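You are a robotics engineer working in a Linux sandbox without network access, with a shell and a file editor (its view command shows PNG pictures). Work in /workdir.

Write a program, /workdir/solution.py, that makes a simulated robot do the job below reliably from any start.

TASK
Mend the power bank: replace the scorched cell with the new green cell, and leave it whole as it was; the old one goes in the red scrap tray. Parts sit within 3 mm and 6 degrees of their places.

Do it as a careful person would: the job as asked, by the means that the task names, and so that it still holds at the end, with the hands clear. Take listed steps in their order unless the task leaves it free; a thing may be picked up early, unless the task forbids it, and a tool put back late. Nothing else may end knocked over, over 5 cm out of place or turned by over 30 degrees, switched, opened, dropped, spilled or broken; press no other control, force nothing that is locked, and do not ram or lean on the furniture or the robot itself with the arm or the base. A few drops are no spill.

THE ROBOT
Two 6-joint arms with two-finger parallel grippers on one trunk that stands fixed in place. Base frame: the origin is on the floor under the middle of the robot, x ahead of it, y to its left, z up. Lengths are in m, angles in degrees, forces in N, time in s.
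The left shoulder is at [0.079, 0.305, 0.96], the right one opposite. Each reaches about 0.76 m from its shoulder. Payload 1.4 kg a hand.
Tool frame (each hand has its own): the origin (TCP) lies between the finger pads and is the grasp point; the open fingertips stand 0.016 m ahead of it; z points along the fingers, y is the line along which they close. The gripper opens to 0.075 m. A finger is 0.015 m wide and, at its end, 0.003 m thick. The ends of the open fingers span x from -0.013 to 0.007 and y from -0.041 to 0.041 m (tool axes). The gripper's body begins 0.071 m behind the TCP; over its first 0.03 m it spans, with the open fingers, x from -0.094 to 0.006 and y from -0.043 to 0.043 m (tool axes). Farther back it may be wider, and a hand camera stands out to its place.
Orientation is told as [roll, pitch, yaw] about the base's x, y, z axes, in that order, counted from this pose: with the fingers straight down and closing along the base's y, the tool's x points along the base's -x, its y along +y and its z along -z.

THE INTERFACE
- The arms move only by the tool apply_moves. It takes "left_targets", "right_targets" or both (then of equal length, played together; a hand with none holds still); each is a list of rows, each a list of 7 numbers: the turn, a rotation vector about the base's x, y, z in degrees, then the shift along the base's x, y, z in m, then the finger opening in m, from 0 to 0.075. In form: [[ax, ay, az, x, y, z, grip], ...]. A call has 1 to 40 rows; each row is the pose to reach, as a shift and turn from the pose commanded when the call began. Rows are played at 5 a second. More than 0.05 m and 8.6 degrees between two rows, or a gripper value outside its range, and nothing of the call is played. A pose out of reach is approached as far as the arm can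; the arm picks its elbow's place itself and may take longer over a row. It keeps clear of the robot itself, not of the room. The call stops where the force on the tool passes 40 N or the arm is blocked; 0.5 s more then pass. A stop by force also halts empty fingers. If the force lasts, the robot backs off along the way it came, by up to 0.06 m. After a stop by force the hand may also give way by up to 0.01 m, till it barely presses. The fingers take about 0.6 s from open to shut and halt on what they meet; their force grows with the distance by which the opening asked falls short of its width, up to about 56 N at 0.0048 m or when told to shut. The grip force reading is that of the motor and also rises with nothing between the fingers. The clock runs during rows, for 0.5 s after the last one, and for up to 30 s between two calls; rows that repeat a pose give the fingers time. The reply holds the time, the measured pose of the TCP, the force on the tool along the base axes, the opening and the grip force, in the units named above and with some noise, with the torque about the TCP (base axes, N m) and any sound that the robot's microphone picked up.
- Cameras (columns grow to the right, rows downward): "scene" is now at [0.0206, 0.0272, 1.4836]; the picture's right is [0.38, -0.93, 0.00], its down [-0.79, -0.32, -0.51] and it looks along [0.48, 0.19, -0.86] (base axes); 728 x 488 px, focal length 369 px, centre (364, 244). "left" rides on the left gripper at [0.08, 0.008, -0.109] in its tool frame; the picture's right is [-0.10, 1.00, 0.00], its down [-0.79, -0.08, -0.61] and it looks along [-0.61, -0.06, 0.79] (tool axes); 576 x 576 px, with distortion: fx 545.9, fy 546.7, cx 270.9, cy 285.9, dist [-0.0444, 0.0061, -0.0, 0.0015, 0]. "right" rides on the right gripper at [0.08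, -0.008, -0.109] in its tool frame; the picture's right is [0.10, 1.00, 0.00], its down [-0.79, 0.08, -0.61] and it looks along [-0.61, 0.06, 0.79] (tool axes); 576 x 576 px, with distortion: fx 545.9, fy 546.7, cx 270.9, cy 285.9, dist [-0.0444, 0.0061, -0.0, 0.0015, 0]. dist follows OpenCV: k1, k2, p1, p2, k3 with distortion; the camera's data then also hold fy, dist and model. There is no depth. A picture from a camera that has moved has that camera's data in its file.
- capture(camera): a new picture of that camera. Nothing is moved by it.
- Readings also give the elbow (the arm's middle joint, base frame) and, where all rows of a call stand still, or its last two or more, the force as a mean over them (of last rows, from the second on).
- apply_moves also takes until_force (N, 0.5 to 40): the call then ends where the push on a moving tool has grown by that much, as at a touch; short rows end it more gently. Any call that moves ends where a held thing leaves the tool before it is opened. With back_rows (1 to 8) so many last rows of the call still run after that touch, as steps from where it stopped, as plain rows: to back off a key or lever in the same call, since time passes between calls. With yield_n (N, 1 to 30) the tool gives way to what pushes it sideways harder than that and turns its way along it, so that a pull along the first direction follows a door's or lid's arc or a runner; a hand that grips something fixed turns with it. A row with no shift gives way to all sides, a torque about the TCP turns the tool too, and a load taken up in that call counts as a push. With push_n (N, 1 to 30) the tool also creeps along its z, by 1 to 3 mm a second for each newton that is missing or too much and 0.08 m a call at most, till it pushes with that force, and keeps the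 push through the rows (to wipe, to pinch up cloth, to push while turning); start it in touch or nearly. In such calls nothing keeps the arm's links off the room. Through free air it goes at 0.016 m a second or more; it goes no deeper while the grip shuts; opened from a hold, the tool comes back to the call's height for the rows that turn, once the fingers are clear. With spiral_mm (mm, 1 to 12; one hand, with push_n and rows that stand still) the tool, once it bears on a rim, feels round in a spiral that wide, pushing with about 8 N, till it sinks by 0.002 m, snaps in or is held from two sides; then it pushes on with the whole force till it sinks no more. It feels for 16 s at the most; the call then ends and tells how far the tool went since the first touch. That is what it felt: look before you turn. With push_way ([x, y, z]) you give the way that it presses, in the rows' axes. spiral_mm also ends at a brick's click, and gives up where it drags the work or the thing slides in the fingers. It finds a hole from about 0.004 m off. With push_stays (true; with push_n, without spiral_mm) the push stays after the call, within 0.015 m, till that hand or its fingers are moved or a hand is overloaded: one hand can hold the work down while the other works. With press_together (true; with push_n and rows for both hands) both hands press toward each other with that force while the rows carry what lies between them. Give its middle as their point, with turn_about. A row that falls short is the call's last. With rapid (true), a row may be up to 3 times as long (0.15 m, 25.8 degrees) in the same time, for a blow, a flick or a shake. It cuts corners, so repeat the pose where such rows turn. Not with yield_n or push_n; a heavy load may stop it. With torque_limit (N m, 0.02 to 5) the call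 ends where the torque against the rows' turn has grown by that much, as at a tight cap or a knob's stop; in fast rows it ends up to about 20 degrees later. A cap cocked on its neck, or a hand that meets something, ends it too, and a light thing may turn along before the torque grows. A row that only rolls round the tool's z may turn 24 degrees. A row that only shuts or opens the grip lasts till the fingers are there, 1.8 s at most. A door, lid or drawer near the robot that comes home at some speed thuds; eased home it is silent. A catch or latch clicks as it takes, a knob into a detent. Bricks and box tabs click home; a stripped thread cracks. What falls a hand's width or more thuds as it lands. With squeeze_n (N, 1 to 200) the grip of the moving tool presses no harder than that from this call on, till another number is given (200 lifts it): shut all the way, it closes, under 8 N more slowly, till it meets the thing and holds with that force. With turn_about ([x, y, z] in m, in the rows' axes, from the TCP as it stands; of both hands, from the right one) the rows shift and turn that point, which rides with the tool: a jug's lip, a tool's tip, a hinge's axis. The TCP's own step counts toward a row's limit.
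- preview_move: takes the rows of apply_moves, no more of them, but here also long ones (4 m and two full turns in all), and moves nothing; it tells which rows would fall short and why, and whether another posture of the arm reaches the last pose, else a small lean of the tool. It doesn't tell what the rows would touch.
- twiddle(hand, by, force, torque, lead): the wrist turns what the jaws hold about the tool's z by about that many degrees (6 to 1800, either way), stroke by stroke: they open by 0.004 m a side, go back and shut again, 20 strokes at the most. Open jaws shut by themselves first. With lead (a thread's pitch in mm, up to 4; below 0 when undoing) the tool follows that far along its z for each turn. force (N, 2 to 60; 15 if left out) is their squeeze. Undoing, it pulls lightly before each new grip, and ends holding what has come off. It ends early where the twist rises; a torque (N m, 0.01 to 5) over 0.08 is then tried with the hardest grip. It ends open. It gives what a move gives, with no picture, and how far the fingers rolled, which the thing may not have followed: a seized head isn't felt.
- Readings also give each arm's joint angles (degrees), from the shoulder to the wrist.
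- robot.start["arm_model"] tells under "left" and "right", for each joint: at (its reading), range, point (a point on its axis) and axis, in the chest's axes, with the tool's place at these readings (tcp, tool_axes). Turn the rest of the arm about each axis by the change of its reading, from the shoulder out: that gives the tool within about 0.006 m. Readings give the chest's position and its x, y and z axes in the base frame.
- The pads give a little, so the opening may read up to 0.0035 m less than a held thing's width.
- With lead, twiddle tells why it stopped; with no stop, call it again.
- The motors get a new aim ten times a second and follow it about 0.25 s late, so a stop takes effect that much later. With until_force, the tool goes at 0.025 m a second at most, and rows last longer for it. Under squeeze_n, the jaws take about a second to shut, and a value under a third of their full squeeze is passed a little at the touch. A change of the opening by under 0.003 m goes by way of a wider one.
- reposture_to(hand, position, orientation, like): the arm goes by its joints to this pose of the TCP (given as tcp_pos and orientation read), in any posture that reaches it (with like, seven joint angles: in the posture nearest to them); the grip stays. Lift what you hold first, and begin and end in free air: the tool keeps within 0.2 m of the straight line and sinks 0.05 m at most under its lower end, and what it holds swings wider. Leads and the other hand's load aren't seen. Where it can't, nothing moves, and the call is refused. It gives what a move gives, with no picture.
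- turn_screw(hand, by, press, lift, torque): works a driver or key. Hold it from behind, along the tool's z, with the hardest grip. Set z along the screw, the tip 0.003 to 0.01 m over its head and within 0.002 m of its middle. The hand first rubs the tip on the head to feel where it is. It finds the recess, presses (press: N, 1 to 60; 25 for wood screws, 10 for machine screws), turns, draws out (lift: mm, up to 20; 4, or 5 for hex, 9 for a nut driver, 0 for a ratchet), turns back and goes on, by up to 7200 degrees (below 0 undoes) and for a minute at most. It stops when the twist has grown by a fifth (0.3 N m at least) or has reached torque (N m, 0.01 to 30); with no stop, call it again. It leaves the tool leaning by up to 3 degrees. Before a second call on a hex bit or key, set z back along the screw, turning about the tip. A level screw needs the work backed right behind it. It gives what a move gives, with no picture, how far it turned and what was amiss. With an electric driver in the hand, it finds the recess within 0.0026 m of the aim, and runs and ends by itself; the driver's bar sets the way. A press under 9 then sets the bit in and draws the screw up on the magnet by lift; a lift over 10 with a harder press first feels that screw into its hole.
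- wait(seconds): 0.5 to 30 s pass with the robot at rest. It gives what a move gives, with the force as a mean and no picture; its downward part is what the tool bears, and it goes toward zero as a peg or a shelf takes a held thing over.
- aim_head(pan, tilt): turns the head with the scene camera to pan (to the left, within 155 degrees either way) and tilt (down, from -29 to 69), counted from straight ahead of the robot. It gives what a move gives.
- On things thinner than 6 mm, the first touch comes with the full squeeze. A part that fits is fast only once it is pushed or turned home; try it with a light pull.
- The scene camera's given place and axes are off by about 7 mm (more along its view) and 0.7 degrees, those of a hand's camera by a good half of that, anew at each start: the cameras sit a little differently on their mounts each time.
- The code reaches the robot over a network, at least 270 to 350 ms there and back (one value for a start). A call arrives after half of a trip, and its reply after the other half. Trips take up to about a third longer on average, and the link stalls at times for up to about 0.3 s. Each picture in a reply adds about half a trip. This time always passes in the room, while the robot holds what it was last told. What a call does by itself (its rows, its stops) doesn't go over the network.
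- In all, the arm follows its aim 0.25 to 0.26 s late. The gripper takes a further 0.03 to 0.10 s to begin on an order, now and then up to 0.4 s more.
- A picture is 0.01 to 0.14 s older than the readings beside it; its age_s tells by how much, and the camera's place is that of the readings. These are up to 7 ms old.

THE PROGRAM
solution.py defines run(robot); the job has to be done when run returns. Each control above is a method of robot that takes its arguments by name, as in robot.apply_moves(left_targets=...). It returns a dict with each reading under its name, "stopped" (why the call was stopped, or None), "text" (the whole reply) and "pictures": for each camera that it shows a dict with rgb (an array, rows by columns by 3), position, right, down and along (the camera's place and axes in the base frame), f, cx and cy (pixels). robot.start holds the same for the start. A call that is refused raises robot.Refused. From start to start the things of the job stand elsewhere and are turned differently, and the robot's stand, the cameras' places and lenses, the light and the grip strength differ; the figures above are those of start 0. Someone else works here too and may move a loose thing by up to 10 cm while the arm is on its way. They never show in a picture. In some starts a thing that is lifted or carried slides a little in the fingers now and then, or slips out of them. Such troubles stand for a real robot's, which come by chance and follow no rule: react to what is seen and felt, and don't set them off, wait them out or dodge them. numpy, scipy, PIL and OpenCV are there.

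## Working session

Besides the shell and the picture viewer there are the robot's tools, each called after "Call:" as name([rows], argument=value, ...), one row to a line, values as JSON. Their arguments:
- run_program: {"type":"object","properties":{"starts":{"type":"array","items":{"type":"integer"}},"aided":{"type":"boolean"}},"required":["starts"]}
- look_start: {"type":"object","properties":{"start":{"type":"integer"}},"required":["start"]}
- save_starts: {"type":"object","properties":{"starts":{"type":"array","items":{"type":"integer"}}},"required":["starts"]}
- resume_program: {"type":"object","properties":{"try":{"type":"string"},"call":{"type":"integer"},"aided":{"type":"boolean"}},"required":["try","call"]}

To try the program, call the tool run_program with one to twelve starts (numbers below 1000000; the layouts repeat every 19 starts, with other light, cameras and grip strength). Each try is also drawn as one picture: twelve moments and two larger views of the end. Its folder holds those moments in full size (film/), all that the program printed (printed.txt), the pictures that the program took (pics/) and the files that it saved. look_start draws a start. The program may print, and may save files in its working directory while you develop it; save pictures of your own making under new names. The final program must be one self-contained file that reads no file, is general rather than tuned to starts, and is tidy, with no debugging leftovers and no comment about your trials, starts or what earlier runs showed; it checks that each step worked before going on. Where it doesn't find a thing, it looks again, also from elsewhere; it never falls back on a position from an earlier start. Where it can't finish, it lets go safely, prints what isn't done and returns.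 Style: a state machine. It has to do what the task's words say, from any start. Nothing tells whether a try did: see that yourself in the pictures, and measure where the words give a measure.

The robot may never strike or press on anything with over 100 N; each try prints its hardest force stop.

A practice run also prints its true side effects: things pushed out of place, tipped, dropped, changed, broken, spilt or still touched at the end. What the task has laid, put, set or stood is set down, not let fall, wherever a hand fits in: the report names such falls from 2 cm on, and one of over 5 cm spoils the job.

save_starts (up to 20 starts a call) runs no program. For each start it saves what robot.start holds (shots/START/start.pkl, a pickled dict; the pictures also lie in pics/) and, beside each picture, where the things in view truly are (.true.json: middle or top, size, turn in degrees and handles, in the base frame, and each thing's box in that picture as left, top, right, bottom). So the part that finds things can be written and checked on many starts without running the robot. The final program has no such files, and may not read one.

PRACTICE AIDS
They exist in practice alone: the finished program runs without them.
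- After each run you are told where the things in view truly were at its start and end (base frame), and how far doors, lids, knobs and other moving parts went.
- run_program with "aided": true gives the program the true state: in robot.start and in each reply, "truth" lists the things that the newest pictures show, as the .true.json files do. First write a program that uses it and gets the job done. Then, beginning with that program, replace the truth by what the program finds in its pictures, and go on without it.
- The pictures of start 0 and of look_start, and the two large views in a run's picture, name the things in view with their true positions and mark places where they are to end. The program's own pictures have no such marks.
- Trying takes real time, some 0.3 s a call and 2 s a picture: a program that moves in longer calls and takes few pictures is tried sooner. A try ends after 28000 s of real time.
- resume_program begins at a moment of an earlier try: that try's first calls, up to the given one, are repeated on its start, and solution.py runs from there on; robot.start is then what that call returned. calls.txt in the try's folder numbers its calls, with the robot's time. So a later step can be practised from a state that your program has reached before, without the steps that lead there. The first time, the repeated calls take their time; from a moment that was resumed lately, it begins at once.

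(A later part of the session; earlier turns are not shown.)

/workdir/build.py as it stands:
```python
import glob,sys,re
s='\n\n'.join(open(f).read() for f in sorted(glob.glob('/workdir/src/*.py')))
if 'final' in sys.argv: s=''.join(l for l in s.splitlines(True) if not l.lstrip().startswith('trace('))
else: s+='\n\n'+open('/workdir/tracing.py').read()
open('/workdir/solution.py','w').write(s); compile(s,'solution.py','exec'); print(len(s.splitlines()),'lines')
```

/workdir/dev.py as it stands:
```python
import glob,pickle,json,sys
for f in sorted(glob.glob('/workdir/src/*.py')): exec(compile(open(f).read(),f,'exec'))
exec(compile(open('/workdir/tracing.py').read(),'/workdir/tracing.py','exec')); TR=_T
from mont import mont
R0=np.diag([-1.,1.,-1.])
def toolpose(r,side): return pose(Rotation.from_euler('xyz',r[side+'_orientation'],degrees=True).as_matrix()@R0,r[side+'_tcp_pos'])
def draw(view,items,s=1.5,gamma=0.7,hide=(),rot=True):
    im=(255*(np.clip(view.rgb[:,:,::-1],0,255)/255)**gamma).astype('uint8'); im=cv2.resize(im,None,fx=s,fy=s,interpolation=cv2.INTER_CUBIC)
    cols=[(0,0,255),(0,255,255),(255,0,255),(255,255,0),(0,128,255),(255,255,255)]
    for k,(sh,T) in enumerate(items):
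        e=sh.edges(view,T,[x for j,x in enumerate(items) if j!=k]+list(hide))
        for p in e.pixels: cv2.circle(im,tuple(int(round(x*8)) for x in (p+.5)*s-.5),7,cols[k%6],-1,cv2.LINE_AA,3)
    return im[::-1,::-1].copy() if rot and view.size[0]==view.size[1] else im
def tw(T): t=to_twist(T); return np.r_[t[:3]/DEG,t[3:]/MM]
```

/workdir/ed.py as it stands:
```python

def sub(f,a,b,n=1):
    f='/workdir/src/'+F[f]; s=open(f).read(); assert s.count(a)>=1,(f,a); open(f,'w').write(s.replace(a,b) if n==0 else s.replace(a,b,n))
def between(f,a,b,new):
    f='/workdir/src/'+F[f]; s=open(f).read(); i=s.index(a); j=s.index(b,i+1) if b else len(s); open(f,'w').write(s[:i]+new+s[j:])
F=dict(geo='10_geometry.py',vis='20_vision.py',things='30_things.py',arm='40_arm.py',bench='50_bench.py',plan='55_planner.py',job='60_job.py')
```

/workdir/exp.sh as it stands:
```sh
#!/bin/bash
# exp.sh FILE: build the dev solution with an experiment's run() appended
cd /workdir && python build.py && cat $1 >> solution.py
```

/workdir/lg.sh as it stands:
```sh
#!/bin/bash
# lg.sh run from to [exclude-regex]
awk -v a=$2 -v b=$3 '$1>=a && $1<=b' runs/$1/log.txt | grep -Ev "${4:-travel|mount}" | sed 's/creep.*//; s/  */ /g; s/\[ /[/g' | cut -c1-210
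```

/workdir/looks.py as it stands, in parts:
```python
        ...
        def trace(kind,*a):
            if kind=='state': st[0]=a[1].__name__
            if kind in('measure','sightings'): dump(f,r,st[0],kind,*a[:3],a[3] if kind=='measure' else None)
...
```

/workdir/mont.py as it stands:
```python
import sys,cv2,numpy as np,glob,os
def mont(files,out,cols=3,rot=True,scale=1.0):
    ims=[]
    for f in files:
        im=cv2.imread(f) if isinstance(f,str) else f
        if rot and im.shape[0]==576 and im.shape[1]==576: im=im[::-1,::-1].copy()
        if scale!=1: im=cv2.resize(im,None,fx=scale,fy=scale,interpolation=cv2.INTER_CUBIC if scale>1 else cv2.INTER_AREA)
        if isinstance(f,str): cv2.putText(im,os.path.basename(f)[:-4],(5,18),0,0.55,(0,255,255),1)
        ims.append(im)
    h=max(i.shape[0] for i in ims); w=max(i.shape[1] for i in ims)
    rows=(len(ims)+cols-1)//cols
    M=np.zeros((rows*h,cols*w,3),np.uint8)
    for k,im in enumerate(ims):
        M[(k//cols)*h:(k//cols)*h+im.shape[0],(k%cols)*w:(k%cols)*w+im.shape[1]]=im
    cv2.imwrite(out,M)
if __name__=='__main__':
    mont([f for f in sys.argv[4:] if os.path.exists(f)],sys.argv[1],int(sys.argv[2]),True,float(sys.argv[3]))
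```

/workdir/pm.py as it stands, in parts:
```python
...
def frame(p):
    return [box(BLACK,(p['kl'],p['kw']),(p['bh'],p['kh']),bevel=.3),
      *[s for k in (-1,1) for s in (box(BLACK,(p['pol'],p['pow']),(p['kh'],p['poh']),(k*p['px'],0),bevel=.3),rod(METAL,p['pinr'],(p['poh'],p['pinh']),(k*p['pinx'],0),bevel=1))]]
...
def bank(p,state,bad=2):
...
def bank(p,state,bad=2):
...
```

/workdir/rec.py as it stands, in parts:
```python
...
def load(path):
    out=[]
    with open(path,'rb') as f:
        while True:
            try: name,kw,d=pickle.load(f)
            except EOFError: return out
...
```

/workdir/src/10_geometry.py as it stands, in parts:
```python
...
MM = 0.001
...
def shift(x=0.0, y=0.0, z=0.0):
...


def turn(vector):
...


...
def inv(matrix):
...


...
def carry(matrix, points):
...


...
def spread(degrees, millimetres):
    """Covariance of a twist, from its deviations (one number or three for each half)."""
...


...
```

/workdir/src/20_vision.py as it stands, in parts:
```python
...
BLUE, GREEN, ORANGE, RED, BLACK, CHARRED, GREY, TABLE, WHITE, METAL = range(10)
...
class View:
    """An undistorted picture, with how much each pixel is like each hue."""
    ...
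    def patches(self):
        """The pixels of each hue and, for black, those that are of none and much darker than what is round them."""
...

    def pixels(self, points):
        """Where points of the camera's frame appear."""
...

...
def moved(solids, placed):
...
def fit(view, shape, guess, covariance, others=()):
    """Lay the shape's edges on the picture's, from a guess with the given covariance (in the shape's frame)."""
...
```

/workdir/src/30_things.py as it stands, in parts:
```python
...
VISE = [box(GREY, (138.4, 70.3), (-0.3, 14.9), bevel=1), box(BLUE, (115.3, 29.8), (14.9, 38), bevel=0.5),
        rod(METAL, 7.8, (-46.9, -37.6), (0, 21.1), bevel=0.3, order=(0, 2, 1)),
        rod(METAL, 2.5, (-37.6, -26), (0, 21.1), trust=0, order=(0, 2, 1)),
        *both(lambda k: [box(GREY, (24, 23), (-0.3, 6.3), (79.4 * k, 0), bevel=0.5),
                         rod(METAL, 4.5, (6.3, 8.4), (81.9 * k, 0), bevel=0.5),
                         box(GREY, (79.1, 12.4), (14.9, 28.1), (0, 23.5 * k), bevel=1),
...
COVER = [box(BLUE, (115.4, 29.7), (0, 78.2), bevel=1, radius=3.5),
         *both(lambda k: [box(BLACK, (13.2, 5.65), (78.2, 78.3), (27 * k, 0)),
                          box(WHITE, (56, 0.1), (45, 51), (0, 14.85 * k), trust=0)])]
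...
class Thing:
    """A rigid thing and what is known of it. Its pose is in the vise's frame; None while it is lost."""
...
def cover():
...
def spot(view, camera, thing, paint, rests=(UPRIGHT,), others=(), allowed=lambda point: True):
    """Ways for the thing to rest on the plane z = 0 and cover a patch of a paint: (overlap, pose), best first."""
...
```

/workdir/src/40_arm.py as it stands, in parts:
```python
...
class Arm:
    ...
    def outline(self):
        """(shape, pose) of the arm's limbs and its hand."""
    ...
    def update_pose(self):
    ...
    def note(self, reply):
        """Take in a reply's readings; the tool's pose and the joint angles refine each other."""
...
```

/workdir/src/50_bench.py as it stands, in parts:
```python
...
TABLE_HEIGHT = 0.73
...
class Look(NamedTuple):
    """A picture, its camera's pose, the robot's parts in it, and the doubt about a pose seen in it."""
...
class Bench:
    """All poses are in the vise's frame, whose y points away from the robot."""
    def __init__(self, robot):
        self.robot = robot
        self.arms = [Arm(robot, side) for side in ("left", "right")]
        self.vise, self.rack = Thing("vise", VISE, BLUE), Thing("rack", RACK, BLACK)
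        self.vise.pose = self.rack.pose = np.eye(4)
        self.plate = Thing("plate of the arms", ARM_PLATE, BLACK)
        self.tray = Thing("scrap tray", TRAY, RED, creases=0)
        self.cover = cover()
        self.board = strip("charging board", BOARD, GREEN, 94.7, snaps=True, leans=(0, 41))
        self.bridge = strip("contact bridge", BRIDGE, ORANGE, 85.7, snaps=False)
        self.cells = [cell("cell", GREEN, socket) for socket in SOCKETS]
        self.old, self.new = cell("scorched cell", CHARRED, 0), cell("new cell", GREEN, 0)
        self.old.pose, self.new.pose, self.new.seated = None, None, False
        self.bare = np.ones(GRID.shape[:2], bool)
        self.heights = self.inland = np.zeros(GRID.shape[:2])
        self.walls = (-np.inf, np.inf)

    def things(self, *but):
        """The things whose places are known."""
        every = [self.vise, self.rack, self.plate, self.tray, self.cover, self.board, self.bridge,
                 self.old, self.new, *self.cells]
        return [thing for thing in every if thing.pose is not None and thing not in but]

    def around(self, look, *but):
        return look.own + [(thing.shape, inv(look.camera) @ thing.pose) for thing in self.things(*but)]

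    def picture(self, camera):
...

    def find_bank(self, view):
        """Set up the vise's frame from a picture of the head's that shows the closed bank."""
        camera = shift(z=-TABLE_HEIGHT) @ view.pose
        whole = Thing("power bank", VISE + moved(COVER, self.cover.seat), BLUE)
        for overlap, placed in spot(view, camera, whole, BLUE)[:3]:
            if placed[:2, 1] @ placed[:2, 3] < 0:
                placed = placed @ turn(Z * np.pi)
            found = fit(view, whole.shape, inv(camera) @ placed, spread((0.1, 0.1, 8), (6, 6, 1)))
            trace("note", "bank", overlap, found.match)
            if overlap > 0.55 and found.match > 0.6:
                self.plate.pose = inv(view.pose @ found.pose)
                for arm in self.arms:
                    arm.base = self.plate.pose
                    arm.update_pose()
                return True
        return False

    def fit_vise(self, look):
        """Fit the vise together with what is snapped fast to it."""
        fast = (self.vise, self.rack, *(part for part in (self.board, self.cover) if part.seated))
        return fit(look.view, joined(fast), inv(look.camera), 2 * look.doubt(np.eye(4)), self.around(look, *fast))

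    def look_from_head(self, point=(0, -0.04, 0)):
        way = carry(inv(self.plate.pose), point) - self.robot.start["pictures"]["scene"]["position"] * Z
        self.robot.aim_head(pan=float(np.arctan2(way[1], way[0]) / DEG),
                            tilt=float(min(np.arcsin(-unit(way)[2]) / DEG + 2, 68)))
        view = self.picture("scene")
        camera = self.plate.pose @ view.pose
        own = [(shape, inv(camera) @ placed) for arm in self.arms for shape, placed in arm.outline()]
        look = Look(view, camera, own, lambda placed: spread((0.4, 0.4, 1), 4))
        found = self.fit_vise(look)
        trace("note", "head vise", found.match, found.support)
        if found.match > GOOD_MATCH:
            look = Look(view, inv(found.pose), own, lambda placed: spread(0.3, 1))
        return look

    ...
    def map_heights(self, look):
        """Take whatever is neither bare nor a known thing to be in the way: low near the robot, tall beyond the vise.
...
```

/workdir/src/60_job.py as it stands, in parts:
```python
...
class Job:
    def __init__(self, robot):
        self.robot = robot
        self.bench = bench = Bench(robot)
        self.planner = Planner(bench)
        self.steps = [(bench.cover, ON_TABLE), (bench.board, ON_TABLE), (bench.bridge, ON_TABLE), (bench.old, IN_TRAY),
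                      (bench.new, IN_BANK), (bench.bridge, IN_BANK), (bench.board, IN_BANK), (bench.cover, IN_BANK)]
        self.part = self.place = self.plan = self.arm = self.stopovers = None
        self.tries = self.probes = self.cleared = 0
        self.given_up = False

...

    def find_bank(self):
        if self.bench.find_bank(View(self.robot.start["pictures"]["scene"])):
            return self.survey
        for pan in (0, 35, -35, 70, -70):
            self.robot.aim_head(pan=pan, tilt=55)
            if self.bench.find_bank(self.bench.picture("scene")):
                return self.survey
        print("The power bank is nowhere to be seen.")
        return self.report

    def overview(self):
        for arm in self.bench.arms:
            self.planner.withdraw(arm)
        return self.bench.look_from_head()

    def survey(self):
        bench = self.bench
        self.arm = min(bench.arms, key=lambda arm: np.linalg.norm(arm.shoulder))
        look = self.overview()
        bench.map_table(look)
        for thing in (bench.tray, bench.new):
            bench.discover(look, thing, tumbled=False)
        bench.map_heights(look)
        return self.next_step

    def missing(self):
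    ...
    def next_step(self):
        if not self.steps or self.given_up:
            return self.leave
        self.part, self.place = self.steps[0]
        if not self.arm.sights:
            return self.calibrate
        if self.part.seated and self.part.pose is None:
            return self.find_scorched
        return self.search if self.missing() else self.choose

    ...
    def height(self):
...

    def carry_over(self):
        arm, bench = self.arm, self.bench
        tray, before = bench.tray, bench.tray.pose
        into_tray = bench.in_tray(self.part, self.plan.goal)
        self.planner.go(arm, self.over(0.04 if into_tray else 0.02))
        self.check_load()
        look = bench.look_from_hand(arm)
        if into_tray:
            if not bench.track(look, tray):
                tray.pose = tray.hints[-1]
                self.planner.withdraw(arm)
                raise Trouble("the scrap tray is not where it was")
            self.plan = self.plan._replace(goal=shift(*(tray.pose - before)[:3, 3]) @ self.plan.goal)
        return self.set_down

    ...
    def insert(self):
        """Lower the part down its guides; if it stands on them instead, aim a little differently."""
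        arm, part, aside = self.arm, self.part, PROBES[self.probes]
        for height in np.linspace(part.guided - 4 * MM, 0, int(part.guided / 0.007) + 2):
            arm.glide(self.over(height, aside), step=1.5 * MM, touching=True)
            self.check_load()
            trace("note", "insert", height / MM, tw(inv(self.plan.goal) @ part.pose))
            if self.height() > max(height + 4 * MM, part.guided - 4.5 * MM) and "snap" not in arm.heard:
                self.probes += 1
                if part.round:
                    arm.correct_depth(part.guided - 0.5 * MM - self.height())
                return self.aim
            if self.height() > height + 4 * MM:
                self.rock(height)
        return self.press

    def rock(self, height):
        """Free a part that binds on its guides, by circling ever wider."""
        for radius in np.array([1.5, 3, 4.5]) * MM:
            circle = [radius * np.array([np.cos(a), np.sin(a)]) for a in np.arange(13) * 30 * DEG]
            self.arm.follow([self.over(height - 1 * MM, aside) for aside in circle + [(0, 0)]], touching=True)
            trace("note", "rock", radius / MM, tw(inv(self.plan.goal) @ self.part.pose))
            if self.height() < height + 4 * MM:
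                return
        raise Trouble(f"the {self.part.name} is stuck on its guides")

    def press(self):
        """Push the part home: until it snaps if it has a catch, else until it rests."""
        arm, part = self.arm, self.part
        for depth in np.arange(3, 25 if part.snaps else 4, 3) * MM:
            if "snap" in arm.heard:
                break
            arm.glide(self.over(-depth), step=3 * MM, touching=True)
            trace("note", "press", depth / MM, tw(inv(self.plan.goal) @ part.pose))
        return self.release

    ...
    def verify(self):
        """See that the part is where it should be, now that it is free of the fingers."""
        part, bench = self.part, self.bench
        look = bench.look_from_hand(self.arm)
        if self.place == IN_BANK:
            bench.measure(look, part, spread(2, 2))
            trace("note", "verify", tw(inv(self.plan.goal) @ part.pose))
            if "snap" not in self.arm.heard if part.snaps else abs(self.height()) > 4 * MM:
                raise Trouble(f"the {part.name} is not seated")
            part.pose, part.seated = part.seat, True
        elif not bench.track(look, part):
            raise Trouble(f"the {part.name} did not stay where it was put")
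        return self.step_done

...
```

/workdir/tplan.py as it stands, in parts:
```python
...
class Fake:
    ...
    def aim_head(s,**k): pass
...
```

```bash
cd /workdir && export OMP_NUM_THREADS=1 OPENBLAS_NUM_THREADS=1 && grep -l "bank 0.73" runs/02*/log.txt; cat > t31.py <<'EOF'
from dev import *
from PIL import Image
ims=[]
for f in sys.argv[1:]:
    j=json.load(open(f[:-4]+'.json')); j['rgb']=np.array(Image.open(f).convert('RGB')); v=View(j)
    camera=shift(z=-TABLE_HEIGHT)@v.pose; whole=Thing("power bank", VISE + moved(COVER, shift(z=.038)), BLUE)
    o,p=spot(v,camera,whole,BLUE)[0]
    if p[:2,1]@p[:2,3]<0: p=p@turn(Z*np.pi)
    found=fit(v,whole.shape,inv(camera)@p,spread((0.1,0.1,8),(6,6,1))); print(o,found.match,tw(p),tw(camera@found.pose))
    c=tuple(map(float,v.pixels(carry(found.pose,whole.middle))))
    A=cv2.getRectSubPix(draw(v,[(whole.shape,found.pose)],s=3,gamma=1),(480,400),(c[0]*3,c[1]*3))
    B=cv2.resize(cv2.getRectSubPix(np.dstack([v.patches[BLUE]*255]*3).astype('uint8'),(160,133),c),(480,400))
    C=cv2.resize(cv2.getRectSubPix(v.rgb[:,:,::-1].astype('uint8'),(160,133),c),(480,400))
    ims.append(np.hstack([C,A,B]))
cv2.imwrite('v/a.png',np.vstack(ims))
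EOF
python t31.py runs/024_start212/pics/000_scene.png $(grep -l "bank 0.73" runs/02*/log.txt | head -2 | sed 's#log.txt#pics/000_scene.png#')
```

```text
runs/020_start60/log.txt
runs/022_start117/log.txt
runs/023_start60/log.txt
0.6599156260490417 0.5422461576850124 [ -0.    -0.   -90.   473.76 -33.45   0.3 ] [  0.     0.   -90.18 473.84 -37.33   0.32]
0.7331159710884094 0.6651566004530512 [ -0.    -0.   -90.   479.3  -40.24   0.3 ] [ -0.01   0.01 -89.97 479.8  -37.78   0.44]
0.7311128973960876 0.42541405929987897 [ -0.    -0.   -90.   478.1   -5.42   0.3 ] [ -0.    -0.01 -88.09 476.15   1.49   0.21]
```

View /workdir/v/a.png

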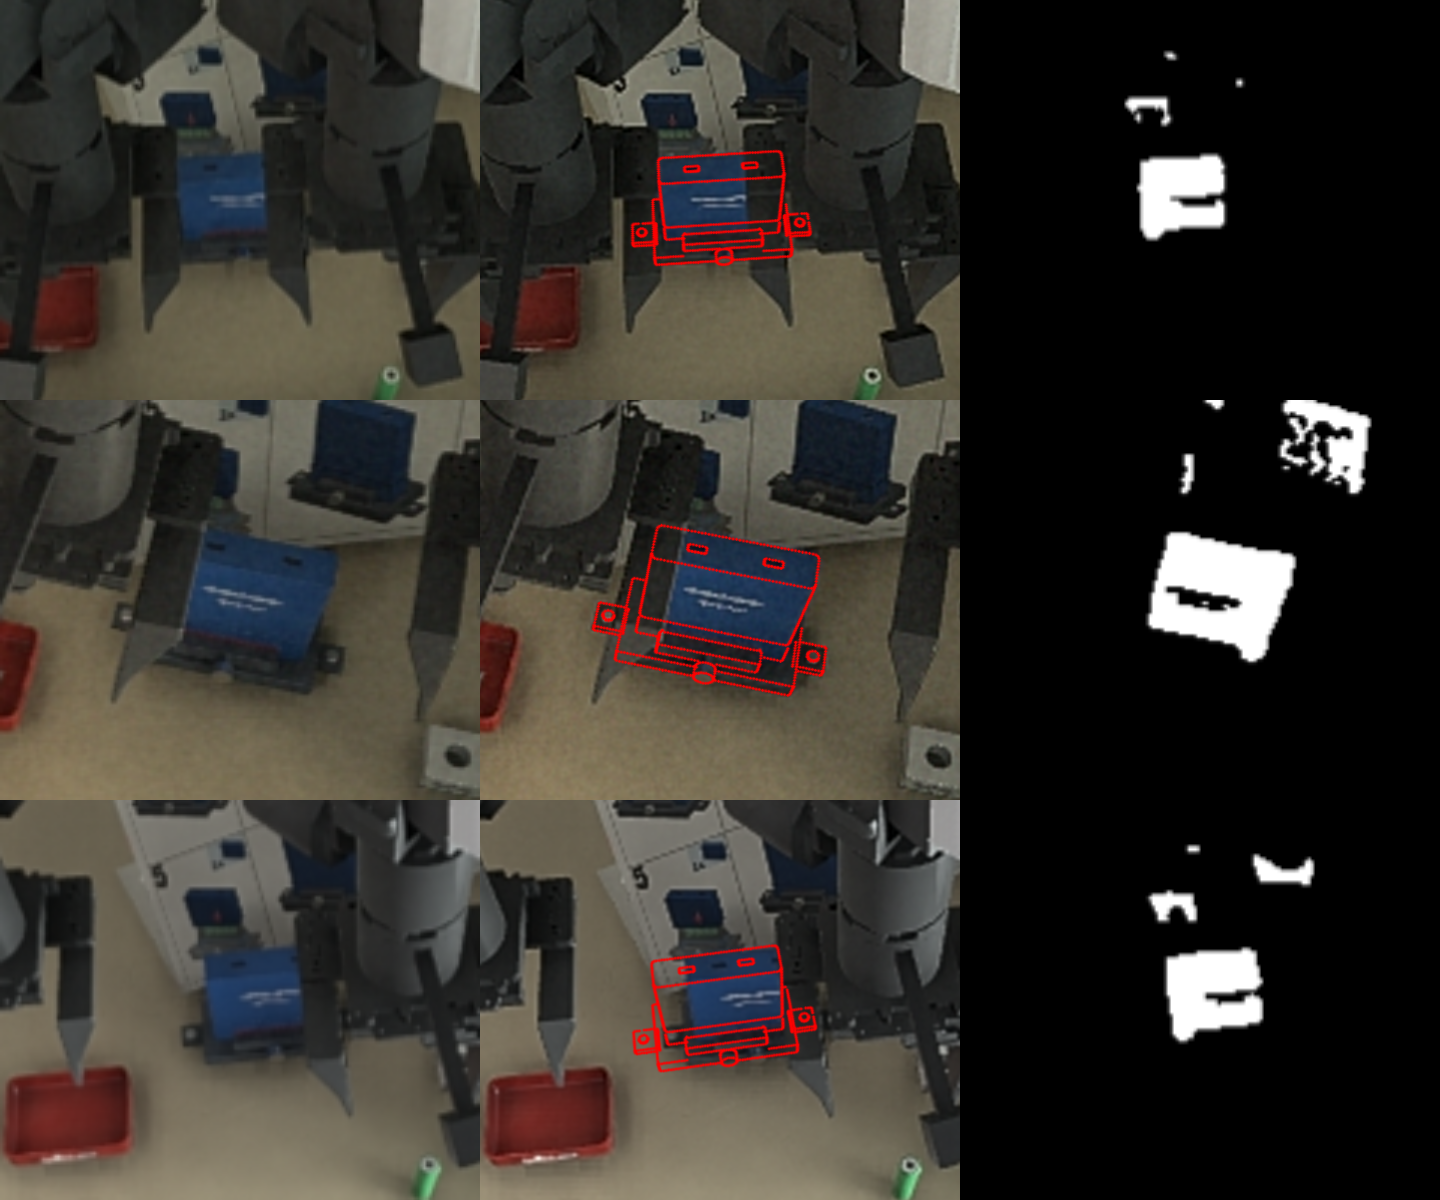

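```bash
cd /workdir && export OMP_NUM_THREADS=1 OPENBLAS_NUM_THREADS=1 && ls shots | wc -l && python - <<'EOF'
import glob,pickle,numpy as np
P=[]
for f in glob.glob('shots/*/start.pkl'):
    s=pickle.load(open(f,'rb')); P.append([*s['left_tcp_pos'],*s['right_tcp_pos'],*s['head pan, tilt']])
for f in glob.glob('runs/*/rec.pkl'):
    s=pickle.load(open(f,'rb'))[2]
    if s['clock']==0: P.append([*s['left_tcp_pos'],*s['right_tcp_pos'],*s['head pan, tilt']])
P=np.unique(np.array(P).round(2),axis=0); print(len(P)); print(np.percentile(P,[0,5,50,95,100],axis=0))
EOF
./lg.sh 024_start203 118 132 'travel|mount' | cut -c1-200
```

```text
19
95
[[ 1.600e-01  1.000e-02  1.000e+00  2.400e-01 -3.000e-01  8.800e-01
  -1.600e+01  4.690e+01]
 [ 2.090e-01  3.700e-02  1.000e+00  2.600e-01 -3.000e-01  8.800e-01
  -1.285e+01  4.885e+01]
 [ 2.700e-01  2.700e-01  1.000e+00  3.000e-01 -1.800e-01  1.000e+00
   1.440e+01  5.900e+01]
 [ 3.300e-01  4.770e-01  1.023e+00  3.900e-01  0.000e+00  1.020e+00
   5.385e+01  6.499e+01]
 [ 3.300e-01  5.400e-01  1.030e+00  4.000e-01  1.000e-02  1.030e+00
   6.090e+01  6.820e+01]]
 118 mv r 3 t 233.8 [17.4 -0.9 84.1] F [-4.0, -2.2, 1.1] gap 40.0 0.2 
 119 mv r 2 t 235.0 [17. -0.3 84.5] F [-0.3, 0.2, -0.2] gap 40.0 0.0 
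 119 == grasp scorched cell in the scrap tray cpu 36
 120 mv r 5 t 236.8 [17.6 -0.1 85. ] F [-1.0, 0.2, -0.3] gap 17.1 32.8 
 120 too high -0.32
 120 == lift scorched cell in the scrap tray cpu 36
 121 mv r 34 t 244.6 [18.2 -0.7 179.8] F [-0.1, -0.3, -1.3] gap 17.1 32.5 
 122 hold scorched cell 0.68 [-0.01 -0.16 0.07 0.29 -0.18 0.3 ] 0.67 [0.03 -0.15 0.21 0.26 -0.18 0.35] mid [11.29 -0.66 147.68] TRUE [11. -1. 148.] yaw 0.0 tilt 0
 122 vise 0.7 95 corr [-0.07 0.03 0.01 -0.15 -0.33 -0.35] 
 122 == replan scorched cell in the scrap tray cpu 36
 124 head vise 0.73 59.4
 124 measure scrap tray True 0.87 25 [-0.08 -0. -0.11 0.69 0.65 -0.35] mid [-197.64 -77.55 11.25] TRUE [-200. -80. 12.] yaw 0.0 tilt 0
 124 measure cover True 0.86 32 [0.03 0.07 -0.18 2.81 3.39 0.03] mid [-37.97 -166.94 38.97] TRUE [-40. -170. 39.] yaw 0.0 tilt 0
 124 measure charging board True 0.67 30 [0.05 0. -0.03 -2.57 -2.93 -0.31] mid [190.12 25.29 8.87] TRUE [194. 29. 8.] yaw 0.0 tilt 0
 124 measure contact bridge True 0.59 22 [0.01 -0.01 -0.16 -3.07 -0.54 -0.14] mid [216.79 86.76 4.73] TRUE [220. 88. 4.] yaw 0.0 tilt 0
 124 measure new cell True 0.84 7 [0.02 0. 0.01 0.27 0.97 0.05] mid [104.12 -114.35 32.74] TRUE [106. -114. 33.] yaw 198.0 tilt 0
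 124 plan scorched cell 0.49 right tool z [-0.41 -0. -0.91] at [6.99 -0.25 64.76] goal +z0 [-0. -0. -39. -198. -78. 4.]
 124 == carry_over scorched cell in the scrap tray cpu 38
 125 mv r 27 t 256.1 [-192.7 -83.5 106.4] F [0.1, -1.1, -0.1] gap 17.1 32.7 
 126 hold scorched cell 0.65 [-0.12 -2.1 0.17 0.57 -0.02 0.46] 0.65 [-0.18 -2.99 0.33 1.48 -0.12 -0.47] mid [-198.51 -78.56 74.13] TRUE [-197. -79. 72.] yaw -39.0 tilt 1
 126 vise 0.0 0 corr [0. -0. -0. 0. 0. -0.] 
 126 measure scrap tray True 0.78 72 [-0.46 -0.33 -0.19 -10.31 2.49 -4.43] mid [-208.72 -75.77 7.16] TRUE [-200. -80. 12.] yaw 0.0 tilt 0
 126 == set_down scorched cell in the scrap tray cpu 39
 126 TROUBLE the way is out of the right arm's reach
 126 == recover scorched cell in the scrap tray cpu 39
 126 == replan scorched cell in the scrap tray cpu 39
 128 head vise 0.0 0.0
 128 measure scrap tray True 0.93 17 [-0.03 0.02 -0.39 10.29 2.64 -2.28] mid [-198.44 -73.06 4.92] TRUE [-200. -80. 12.] yaw 0.0 tilt 0
 128 measure cover True 0.86 30 [0.07 0.07 -0.04 3.17 4.55 -0.72] mid [-37.61 -165.81 38.22] TRUE [-40. -170. 39.] yaw 0.0 tilt 0
 128 measure charging board False 0.44 17 [0.03 0.01 -0.43 -4.53 -1.7 -1.47] mid [188.17 26.53 7.7 ] TRUE [194. 29. 8.] yaw 0.0 tilt 0
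 128 sightings charging board | +z0 s0.94 m0.43 [188. 25. 9.] TRUE [194. 29. 8.] yaw 0.0 tilt 0
 128 measure contact bridge True 0.59 23 [0.01 0.02 -0.35 -4.07 -0.31 -1.13] mid [215.81 86.99 3.74] TRUE [220. 88. 4.] yaw 0.0 tilt 0
 128 measure new cell False 0.0 0 [0. 0. 0. -0. -0. 0.] mid [103.84 -115.31 32.69] 
 128 sightings new cell 
 128 plan scorched cell 1.06 right tool z [-0.31 0.26 -0.91] at [6.78 -0.09 65.01] goal +z0 [-0. -1. -40. -184. -76. -1.]
 128 == carry_over scorched cell in the scrap tray cpu 41
 129 mv r 7 t 262.9 [-178.7 -79.6 103.3] F [-2.5, -1.8, -1.8] gap 17.1 32.5 
 130 hold scorched cell 0.64 [-0.12 -2.23 0.15 0.57 0.03 0.51] 0.65 [-0.14 -3.16 0.3 1.52 -0.04 -0.48] mid [-183.67 -75.66 70.73] TRUE [-182. -76. 69.] yaw -39.0 tilt 3
 130 vise 0.0 0 corr [-0. -0. 0. 0. 0. -0.] 
 130 measure scrap tray True 0.75 73 [-0.24 -0.09 0.65 0.93 -2.14 1.02] mid [-207.8 -77.84 8.21] TRUE [-200. -80. 12.] yaw 0.0 tilt 0
 130 == set_down scorched cell in the scrap tray cpu 42
 131 mv r 7 t 266.1 [-177.2 -81.3 71.6] F [2.2, 1.6, 0.7] gap 17.1 32.6 
 132 mv r 5 t 267.9 [-177.5 -80.8 71.3] F [2.5, 3.1, 2.0] gap 17.1 33.0 
 132 down 0.0 5.9
 132 == release scorched cell in the scrap tray cpu 42
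```

```bash
cd /workdir && export OMP_NUM_THREADS=1 OPENBLAS_NUM_THREADS=1 && cat > p.py <<'EOF'
from ed import *
sub('bench','''        self.walls = (-np.inf, np.inf)
''','''        self.walls = (-np.inf, np.inf)
        eye, along = (np.array(robot.start["pictures"]["scene"][key]) for key in ("position", "along"))
        self.set_frame(shift(*eye + along * (TABLE_HEIGHT - eye[2]) / along[2]) @ turn(-Z * np.arctan2(*along[:2])))

    def set_frame(self, vise):
        """Take the vise to stand like that in the robot's frame. Until it is seen, that is where the head looks."""
        self.plate.pose = inv(vise)
        for arm in self.arms:
            arm.base = self.plate.pose
            arm.update_pose()
''')
between('bench','    def find_bank(self, view):','    def fit_vise','''    def arms_from_head(self, view):
        """(shape, pose) of the arms' parts in the frame of the head's camera."""
        return [(shape, inv(arm.base @ view.pose) @ placed) for arm in self.arms for shape, placed in arm.outline()]

    def find_bank(self, view):
        """Set up the vise's frame from a picture of the head's that shows the closed bank."""
        camera, own = shift(z=-TABLE_HEIGHT) @ view.pose, self.arms_from_head(view)
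        whole = Thing("power bank", VISE + moved(COVER, self.cover.seat), BLUE)
        for overlap, placed in spot(view, camera, whole, BLUE, others=own)[:3]:
            if placed[:2, 1] @ placed[:2, 3] < 0:
                placed = placed @ turn(Z * np.pi)
            found = fit(view, whole.shape, inv(camera) @ placed, spread((0.1, 0.1, 8), (6, 6, 1)), own)
            trace("note", "bank", overlap, found.match, found.support)
            if overlap > 0.55 and found.match > 0.6 and found.support > 20:
                self.set_frame(view.pose @ found.pose)
                return True
        return False

''')
sub('bench','''        camera = self.plate.pose @ view.pose
        own = [(shape, inv(camera) @ placed) for arm in self.arms for shape, placed in arm.outline()]
        look = Look(view, camera, own,''','''        own = self.arms_from_head(view)
        look = Look(view, self.plate.pose @ view.pose, own,''')
between('job','    def find_bank(self):','    def overview','''    def find_bank(self):
        """A first glimpse tells from where to draw the arms back; the bank is then found in the clear view."""
        bench = self.bench
        bench.find_bank(View(self.robot.start["pictures"]["scene"]))
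        if bench.find_bank(self.overview().view):
            return self.survey
        for pan in (0, 35, -35, 70, -70):
            self.robot.aim_head(pan=pan, tilt=55)
            if bench.find_bank(bench.picture("scene")) and bench.find_bank(self.overview().view):
                return self.survey
        print("The power bank is nowhere to be seen.")
        return self.report

''')
sub('job','''        bench.map_heights(look)
        return self.next_step''','''        bench.map_heights(look)
        self.surveyed = True
        return self.next_step''')
sub('job','''        self.part = self.place = self.plan = self.arm = self.stopovers = None
        self.tries = self.probes = self.cleared = 0
        self.given_up = False''','''        self.arm = bench.arms[0]
        self.part = self.place = self.plan = self.stopovers = None
        self.tries = self.probes = self.cleared = 0
        self.surveyed = self.given_up = False''')
sub('job','''        self.part, self.place = self.steps[0]
''','''        if not self.surveyed:
            return self.find_bank
        self.part, self.place = self.steps[0]
''')
EOF
PYTHONPATH=. python p.py; cat > t32.py <<'EOF'
from dev import *
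import dev,types
notes=[]
dev.trace=lambda kind,*a: notes.append(a[1:]) if kind=='note' else None
seen=set(); R=[]
def raw(p,n):
    with open(p,'rb') as f:
        for _ in range(n):
            try: yield pickle.load(f)
            except EOFError: return
for f in sorted(glob.glob('runs/*/rec.pkl'))[::-1]:
    st=int(f.split('start')[1].split('/')[0].split('_')[0])
    if st in seen or st%2!=int(sys.argv[1]): continue
    L=list(raw(f,6)); s=L[0][2]
    if s['clock'] or not s.get('truth'): continue
    seen.add(st); c=[t for t in s['truth'] if t['name']=='blue cover'][0]
    pics=lambda r:{k:{**p,'rgb':cv2.imdecode(p['rgb'],1)} for k,p in r['pictures'].items()}
    b=Bench(types.SimpleNamespace(start={**s,'pictures':pics(s)})); err=lambda:np.linalg.norm(inv(b.plate.pose)[:2,3]-c['centre'][:2])/MM
    row=[st,err()]
    for r in [s]+[l[2] for l in L[1:] if 'scene' in (l[2].get('pictures') or {})][:1]:
        if r is not s:
            for l in L[1:]:
                if l[2] is r: break
                if 'left_joint angles' in l[2]:
                    for a in b.arms: a.note(l[2])
        notes.clear(); ok=b.find_bank(View(pics(r)['scene'])); row+=[ok,*(notes[-1 if ok else 0] if notes else (0,0,0)),err()]
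    if len(row)==12: R.append(row)
R=np.array(R,float); print(len(R)); print(np.percentile(R,[0,10,50,100],axis=0)); print(R[(R[:,2]==0)|(R[:,7]==0)|(R[:,6]>25)|(R[:,11]>25)])
EOF
python t32.py 0 & python t32.py 1 > v/1.txt; wait; cat v/1.txt
```

```text
46
[[  0.     6.59   1.     0.79   0.69  23.75   1.84   1.     0.77   0.71  23.04   2.19]
 [ 17.    42.64   1.     0.87   0.77  48.14   4.76   1.     0.88   0.77  53.3    5.58]
 [ 67.    95.9    1.     0.91   0.8   61.26  10.38   1.     0.91   0.81  63.83  11.22]
 [214.   254.58   1.     0.94   0.85  81.91  22.12   1.     0.93   0.84  78.77  23.34]]
[]
37
[[  1.    21.82   1.     0.85   0.72  34.96   2.03   1.     0.85   0.74  34.53   1.7 ]
 [  9.4   41.58   1.     0.89   0.77  48.35   3.1    1.     0.89   0.77  54.49   3.69]
 [ 57.    95.84   1.     0.91   0.8   61.87   9.49   1.     0.92   0.81  61.08   9.42]
 [213.   339.69   1.     0.93   0.85  80.39  17.37   1.     0.93   0.84  76.53  17.98]]
[]
```

```bash
cd /workdir && ./lg.sh 024_start200 255 305 'travel|mount|measure|sightings' | cut -c1-190
```

```text
 255 mv l 2 t 583.3 [-5.8 0.2 184.1] F [-0.5, -0.1, -0.6] gap 29.4 33.1 
 256 hold cover 0.87 [-0.09 0.01 0.06 -0.03 0.11 0.04] 0.87 [-0.09 0. 0.06 -0.03 0.11 0.04] mid [-0.95 0.24 156.6 ] TRUE [-0.71 0.71 156. ] yaw 0.0 tilt 0
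 256 vise 0.78 26 corr [0.09 0.09 -0.03 -0.24 0.19 -0.09] 
 256 == aim cover in the power bank cpu 121
 257 mv l 4 t 586.1 [-4.3 0.1 175.7] F [1.0, 0.3, -0.7] gap 29.4 32.8 
 258 mv l 2 t 587.4 [-5.3 -0.6 174. ] F [0.5, 0.1, -0.6] gap 29.4 32.9 
 259 hold cover 0.87 [-0.08 0. 0.05 -0.03 0.11 0.04] 0.87 [-0.08 0. 0.05 -0.03 0.11 0.04] mid [-0.13 -0.53 146.55] TRUE [0. 0. 146.] yaw 0.0 tilt 0
 259 vise 0.8 30 corr [0.07 0.05 -0.03 -0.17 0.11 -0.04] 
 260 mv l 2 t 590.0 [-4.8 1.3 172.5] F [4.8, -0.4, 0.5] gap 29.4 33.4 
 261 mv l 2 t 591.3 [-5.2 -0.8 171.6] F [0.5, 0.7, -0.7] gap 29.4 32.5 
 262 mv l 2 t 592.6 [-5.8 -0.8 173.9] F [1.1, 0.6, -1.3] gap 29.4 32.6 
 263 mv l 2 t 593.9 [-5.4 -0.4 173.7] F [-0.2, -0.9, -0.9] gap 29.4 33.3 
 263 lined [-0.04 0.02 -0.12 -0.37 -0.39 69.09]
 263 == insert cover in the power bank cpu 122
 264 mv l 6 t 596.0 [-4.5 -0. 167.2] F [0.8, -0.4, -0.5] gap 29.4 33.4 
 264 insert 62.0 [-0.05 -0.09 0.12 0.65 -0.01 62.62]
 265 mv l 6 t 598.1 [-4.9 -0.2 159.7] F [0.1, -1.2, 0.4] gap 29.4 33.2 
 265 insert 55.8 [-0.11 0.01 0.13 0.2 -0.25 55.05]
 266 mv l 5 t 600.0 [-5. 0.1 154.6] F [-0.5, -0.1, -0.2] gap 29.4 33.5 
 266 insert 49.6 [0.11 -0.08 0.55 0.15 0.31 50.05]
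 267 mv l 6 t 602.1 [-4.6 0.4 150. ] F [0.3, -0.1, 0.1] gap 29.4 33.2 
 267 insert 43.4 [0.2 -0.21 0.56 0.73 0.79 45.4 ]
 268 mv l 7 t 604.5 [-5.5 0.6 143.8] F [-0.9, -0.5, -0.6] gap 29.4 33.3 
 268 insert 37.2 [0.03 0.07 0.38 -0.53 0.72 39.19]
 269 mv l 7 t 606.8 [-5.2 0.7 136.9] F [-0.7, 0.3, 0.2] gap 29.5 33.6 
 269 insert 31.0 [0.16 -0.13 0.34 0.06 1.03 32.32]
 270 mv l 7 t 609.1 [-5.3 0.9 130.9] F [0.4, -0.6, -1.0] gap 29.5 33.7 
 270 insert 24.8 [0.2 -0.09 0.4 -0.08 1.24 26.33]
 271 mv l 7 t 611.5 [-5.4 0.8 124.7] F [-0.3, 0.7, -0.5] gap 29.5 34.2 
 271 insert 18.6 [0.1 0.07 0.48 -0.4 1.06 20.05]
 272 mv l 7 t 613.8 [-4.3 1.1 119.2] F [0.8, 1.1, -0.5] gap 29.5 33.7 
 272 insert 12.4 [0.23 -0.06 0.13 0.9 1.44 14.58]
 273 mv l 7 t 616.1 [-5.8 -0.1 112.1] F [-0.1, 0.0, -0.7] gap 29.5 33.0 
 273 insert 6.2 [0.21 -0.05 0.24 -0.62 0.21 7.5 ]
 274 mv l 7 t 618.4 [-5.2 -0.2 109.1] F [-1.3, 0.2, 1.6] gap 29.5 33.9 heard: snap
 274 insert 0.0 [0.4 -0.16 0.23 0.06 0.4 4.52]
 275 mv l 15 t 622.4 [-4.9 -0.3 109.4] F [-0.1, 0.4, 0.2] gap 29.5 34.1 
 275 rock 1.5 [0.28 -0.21 0.24 0.45 0.13 4.81]
 276 mv l 15 t 626.3 [-5.2 -0.1 109.5] F [2.7, -0.9, 2.0] gap 29.5 33.2 
 276 rock 3.0 [0.18 -0.03 0.28 -0.04 0.23 4.93]
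 277 mv l 15 t 630.3 [-5.1 0.2 109.7] F [4.0, -1.9, 1.2] gap 29.5 33.9 
 277 rock 4.5 [0.23 0.02 0.4 -0.07 0.57 5.08]
 277 TROUBLE the cover is stuck on its guides
 277 == recover cover in the power bank cpu 122
 277 == lift cover in the power bank cpu 122
 278 mv l 30 t 637.4 [-5.1 0.9 196.5] F [-1.0, -0.5, -0.4] gap 29.5 33.7 heard: pop
 279 hold cover 0.88 [0.08 -0.08 0.28 1.29 0.14 4.36] 0.89 [0.09 -0.09 0.28 1.24 0.13 4.48] mid [-0.2 1.2 164.52] TRUE [0. 1.41 164. ] yaw 1.0 tilt 0
 279 vise 0.72 19 corr [0. 0.03 -0.05 -0.1 -0.07 -0.02] 
 279 == replan cover in the power bank cpu 123
 281 head vise 0.75 62.14
 281 plan cover 1.35 left tool z [0.26 0.01 -0.97] at [-4.92 -0.11 71.11] goal +z0 [0. 0. 0. 0. 0. 38.]
 281 == line_up cover in the power bank cpu 123
 282 mv l 10 t 644.0 [-4. -30.7 194.7] F [0.4, 0.5, -0.7] gap 29.5 33.7 
 283 hold cover 0.88 [0.07 -0.09 0.29 1.31 0.15 4.37] 0.88 [0.1 -0.12 0.28 1.23 0.13 4.52] mid [0.86 -30.35 162.75] TRUE [2.12 -30.41 163. ] yaw 0.0 tilt 0
 283 vise 0.87 167 corr [-0.06 0.01 -0.02 -0.12 -0.28 0.09] 
 284 mv l 5 t 647.0 [-6.3 -0.3 189.2] F [-0.8, -0.1, -0.5] gap 29.5 33.0 
 285 mv l 2 t 648.2 [-5.1 0.6 189.7] F [4.1, 0.4, 0.5] gap 29.5 33.3 
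 286 hold cover 0.89 [0.04 -0.07 0.27 1.3 0.15 4.36] 0.89 [0.05 -0.09 0.26 1.24 0.14 4.49] mid [-0.16 0.69 157.76] TRUE [0.71 0.71 157. ] yaw 0.0 tilt 0
 286 vise 0.71 20 corr [0.02 0.05 -0.04 -0.13 -0.03 -0.05] 
 286 == aim cover in the power bank cpu 124
 287 mv l 4 t 650.9 [-4.1 1.2 180.4] F [0.6, 0.4, -0.3] gap 29.5 33.5 
 288 mv l 2 t 652.2 [-4.4 -0.4 178.8] F [0.2, -0.2, -1.2] gap 29.5 33.4 
 289 hold cover 0.89 [0.05 -0.06 0.26 1.32 0.15 4.34] 0.89 [0.06 -0.08 0.25 1.26 0.14 4.47] mid [0.46 -0.36 146.81] TRUE [1.41 0. 147. ] yaw 0.0 tilt 0
 289 vise 0.77 26 corr [0.01 0.02 -0.03 -0.05 -0.04 0.02] 
 290 mv l 2 t 654.6 [-4.5 -0.5 178.7] F [0.1, -0.8, -0.8] gap 29.5 32.8 
 291 mv l 2 t 655.9 [-4.6 -0.5 176.3] F [1.1, 0.8, -0.3] gap 29.5 33.8 
 292 mv l 2 t 657.2 [-4.8 -0.6 176.5] F [0.3, -0.7, -0.7] gap 29.5 33.7 
 293 mv l 2 t 658.5 [-5.6 -0.1 177.3] F [0.3, -0.7, -1.5] gap 29.5 33.3 
 293 lined [-0.18 0.08 -0.2 -0.84 -0.26 68.15]
 293 == insert cover in the power bank cpu 125
 294 mv l 6 t 660.6 [-5.3 0.8 173.4] F [1.1, -0.4, 0.5] gap 29.5 33.2 
 294 insert 62.0 [0.2 -0.06 -0.13 -0.31 1.18 64.26]
 295 mv l 7 t 663.0 [-4.5 0.7 169.2] F [-0.2, 0.1, 0.4] gap 29.5 33.8 
 295 insert 55.8 [0.27 -0.22 -0. 0.67 1.15 60.08]
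 296 mv l 15 t 666.9 [-5.8 -0.4 167. ] F [2.3, 0.1, -0.3] gap 29.5 33.9 
 296 rock 1.5 [0.1 -0.05 -0.03 -0.85 -0.17 57.88]
 297 mv l 7 t 669.3 [-5.6 -0. 162.5] F [-0.5, -0.4, -0.5] gap 29.5 33.4 
 297 insert 49.6 [0.27 -0.11 0.01 -0.56 0.4 53.43]
 298 mv l 8 t 671.9 [-5. -0.1 156.6] F [-0.4, -0.2, 0.4] gap 29.5 33.9 
 298 insert 43.4 [0.25 -0.12 -0.01 0.06 0.29 47.53]
 299 mv l 15 t 675.9 [-4.9 0.1 155.1] F [1.2, -1.2, -1.5] gap 29.5 33.4 
 299 rock 1.5 [0.25 -0.09 0.07 0.13 0.51 46.03]
 300 mv l 7 t 678.2 [-5.5 -0.1 148.9] F [-0.4, -1.0, -0.6] gap 29.5 33.0 
 300 insert 37.2 [0.37 -0.11 0.09 -0.52 0.46 39.86]
 301 mv l 7 t 680.5 [-5.8 -0.1 144.7] F [-0.9, 0.0, -0.7] gap 29.5 33.0 
 301 insert 31.0 [0.37 -0.1 0.1 -0.75 0.45 35.57]
 302 mv l 15 t 684.4 [-4.7 0.3 141.1] F [2.0, -1.0, -0.5] gap 29.5 33.9 
 302 rock 1.5 [0.18 -0.03 -0.1 0.24 0.67 31.99]
 303 mv l 6 t 686.6 [-4.7 0.1 136.9] F [1.0, -0.3, -0.7] gap 29.5 33.9 
 303 insert 24.8 [0.16 -0.27 -0.13 0.53 0.4 27.84]
 304 mv l 8 t 689.1 [-5.7 0.8 132.7] F [0.7, 0.3, -0.2] gap 29.5 33.6 
 304 insert 18.6 [0.22 -0.3 -0.04 -0.47 1.16 23.65]
 305 mv l 15 t 693.1 [-5.3 0.7 131.6] F [3.9, -0.6, -0.6] gap 29.5 33.6 
 305 rock 1.5 [0.33 -0.26 0.14 -0.1 1.25 22.54]
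```

```bash
cd /workdir && cat > p.py <<'EOF'
from ed import *
sub('job','''            if self.height() > max(height + 4 * MM, part.guided - 4.5 * MM) and "snap" not in arm.heard:
''','''            if self.snapped():
                break
            if self.height() > max(height + 4 * MM, part.guided - 4.5 * MM):
''')
sub('job','''            if self.height() < height + 4 * MM:
                return
''','''            if self.height() < height + 4 * MM or self.snapped():
                return
''')
sub('job','''            if "snap" in arm.heard:''','''            if self.snapped():''')
sub('job','''if "snap" not in self.arm.heard if part.snaps else abs(self.height()) > 4 * MM:''','''if not (self.snapped() if part.snaps else abs(self.height()) < 4 * MM):''')
sub('job','''    def carry_over(self):''','''    def snapped(self):
        return "snap" in self.arm.heard

    def carry_over(self):''')
EOF
PYTHONPATH=. python p.py; grep -h "heard" runs/02[24]*/log.txt | sed 's/.*heard/heard/' | sort | uniq -c; grep -h -A1 "heard: snap" runs/02[24]*/log.txt | grep -E "insert|press|rock" | sed 's/\[/ /; s/\]/ /' | awk '{printf "%s/%s/%s  ", $2,$3,$9}'; ./lg.sh 024_start200 72 100 'travel|mount|vise| mv ' | cut -c1-190
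```

```text
     47 heard: pop
     41 heard: snap
      1 heard: thud
press/3.0/-0.56  press/6.0/-0.28  press/3.0/-1.15  press/9.0/-0.88  press/6.0/-0.39  press/6.0/0.02  press/3.0/-0.83  press/3.0/-0.47  press/6.0/-0.94  press/9.0/-1.02  insert/0.0/-0.06  press/6.0/-0.48  press/3.0/-0.44  press/3.0/-0.06  press/6.0/-0.71  press/3.0/-0.33  press/6.0/-0.92  press/6.0/-0.33  insert/0.0/-0.18  insert/0.0/4.52  press/6.0/0.1  press/3.0/-0.57  press/3.0/-0.52  press/3.0/-0.32  press/6.0/-0.76  press/3.0/-1.36  press/9.0/-0.98  press/3.0/-0.83  press/6.0/-0.6  press/6.0/-1.12  insert/0.0/1.62  press/3.0/-0.54  press/6.0/-0.25  insert/1.75/-0.55  press/3.0/-0.53  press/3.0/-0.84  press/6.0/-0.71  press/3.0/-0.65  press/6.0/-0.41  press/3.0/-0.67  press/6.0/-0.61   73 measure scrap tray True 0.94 20 [0. 0.02 0.07 0.76 0.1 0.01] mid [59.09 -119.81 12.01] TRUE [57.28 -119.5 12. ] yaw 207.0 tilt 0
 73 measure cover True 0.86 27 [-0.01 0.04 -0.14 0.88 0.31 0.03] mid [-117.87 -131.8 38.8 ] TRUE [-118.79 -130.11 39. ] yaw -30.0 tilt 0
 73 measure charging board True 0.76 6 [0.02 0.01 -0.25 -0.09 -1.6 -0.15] mid [-151.31 92.12 8.9 ] TRUE [-150.61 94.05 8. ] yaw 0.0 tilt 0
 73 measure new cell False 0.0 0 [0. 0. 0. 0. 0. 0.] mid [54.18 93.23 32.23] TRUE [53.74 93.34 33. ] yaw 143.0 tilt 0
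 73 sightings new cell TRUE [53.74 93.34 33. ] yaw 143.0 tilt 0
 73 plan contact bridge 1.55 left tool z [0.09 0. -1. ] at [-2.39 -0.06 18.36] goal +z0 [0. 0. 0. -192. -20. 0.]
 73 == carry_over contact bridge on the table cpu 26
 74 TROUBLE the left arm was stopped in row 25 (left hand): the held thing left the tool; the commanded pose is now the measured one
 74 == recover contact bridge on the table cpu 27
 74 == take_stock contact bridge on the table cpu 27
 80 measure scrap tray True 0.94 20 [0. 0.02 -0.05 0.98 -0.01 -0.01] mid [59.34 -119.8 11.98] 
 80 measure cover True 0.86 27 [-0.01 0.04 -0.15 1.1 0.26 0.03] mid [-117.71 -131.94 38.8 ] TRUE [-118.79 -130.11 39. ] yaw -30.0 tilt 0
 80 measure charging board False 0.66 18 [0.03 -0.01 0.23 -1.15 -3.3 -0.11] mid [-152.38 90.42 8.95] TRUE [-150.61 94.05 8. ] yaw 0.0 tilt 0
 80 sightings charging board | +z0 s1.23 m0.66 [-153. 91. 8.] | +z0 s1.22 m0.67 [-152. 91. 9.] TRUE [-150.61 94.05 8. ] yaw 0.0 tilt 0
 80 measure new cell True 0.89 6 [0. -0. -0. 0.4 0.96 0.04] mid [54.58 94.19 32.27] TRUE [53.74 93.34 33. ] yaw 143.0 tilt 0
 80 == next_step contact bridge on the table cpu 32
 80 == search contact bridge on the table cpu 32
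 82 sightings contact bridge | +z0 s1.18 m0.67 [-191. -19. 5.] | +z0 s1.09 m0.69 [-192. -14. 5.] TRUE [-190.21 -16.26 4. ] yaw -3.0 tilt 0
 84 sightings contact bridge | +z0 s1.68 m0.90 [-190. -16. 4.] | +z0 s1.68 m0.90 [-190. -16. 4.] TRUE [-190.21 -16.26 4. ] yaw -3.0 tilt 0
 84 == next_step contact bridge on the table cpu 41
 84 == choose contact bridge on the table cpu 41
 84 plan contact bridge 1.58 left tool z [0.09 -0. -1. ] at [-2.35 0. 19.45] goal +z0 [0. 0. 0. -192. -20. 0.]
 84 == approach contact bridge on the table cpu 45
 86 measure contact bridge True 0.94 221 [-0.07 0.26 -0.01 -0.78 -0.32 0.92] mid [-190.43 -16.37 5.31] TRUE [-190.21 -16.26 4. ] yaw -3.0 tilt 0
 88 measure contact bridge False 0 5 [-0. 0.01 0.01 -0.16 0.65 -0.05] mid [-190.56 -15.72 5.26] TRUE [-246.07 -53.74 4. ] yaw -1.0 tilt 0
 88 sightings contact bridge | +z0 s1.44 m0.80 [-229. -55. 5.] | +z0 s1.30 m0.80 [-228. -54. 5.] TRUE [-246.07 -53.74 4. ] yaw -1.0 tilt 0
 89 TROUBLE the contact bridge is not where it was
 89 == recover contact bridge on the table cpu 51
 89 == next_step contact bridge on the table cpu 51
 89 == search contact bridge on the table cpu 51
 92 sightings contact bridge | +z0 s1.24 m0.69 [-248. -56. 5.] | +z1 s1.05 m0.66 [-247. -63. 16.] TRUE [-246.07 -53.74 4. ] yaw -1.0 tilt 0
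 94 sightings contact bridge | +z0 s1.53 m0.80 [-246. -54. 4.] | +z0 s1.53 m0.80 [-246. -54. 4.] TRUE [-246.07 -53.74 4. ] yaw -1.0 tilt 0
 94 == next_step contact bridge on the table cpu 60
 94 == choose contact bridge on the table cpu 60
 94 plan contact bridge 3.31 left tool z [0.26 -0. -0.97] at [-4.98 0. 19.99] goal +z0 [0. 0. 0. -192. -20. 0.]
 94 == approach contact bridge on the table cpu 64
 96 measure contact bridge True 0.93 198 [-0.07 0.34 -0.14 -1.21 0.24 1.15] mid [-246.99 -53.58 5.55] TRUE [-246.07 -53.74 4. ] yaw -1.0 tilt 0
 98 measure contact bridge True 0.92 233 [-0.07 0.15 0.05 -0.38 -0.09 -0.46] mid [-247.36 -53.66 5.09] TRUE [-246.07 -53.74 4. ] yaw -1.0 tilt 0
```

```bash
cd /workdir && ./exp.sh e4.py; echo 'SETUP=lambda g:([int(g.choice([0,1,2,3])),int(g.choice([4,5,6,7]))],8,(.1,1))' >> solution.py
```

```text
2013 lines
```

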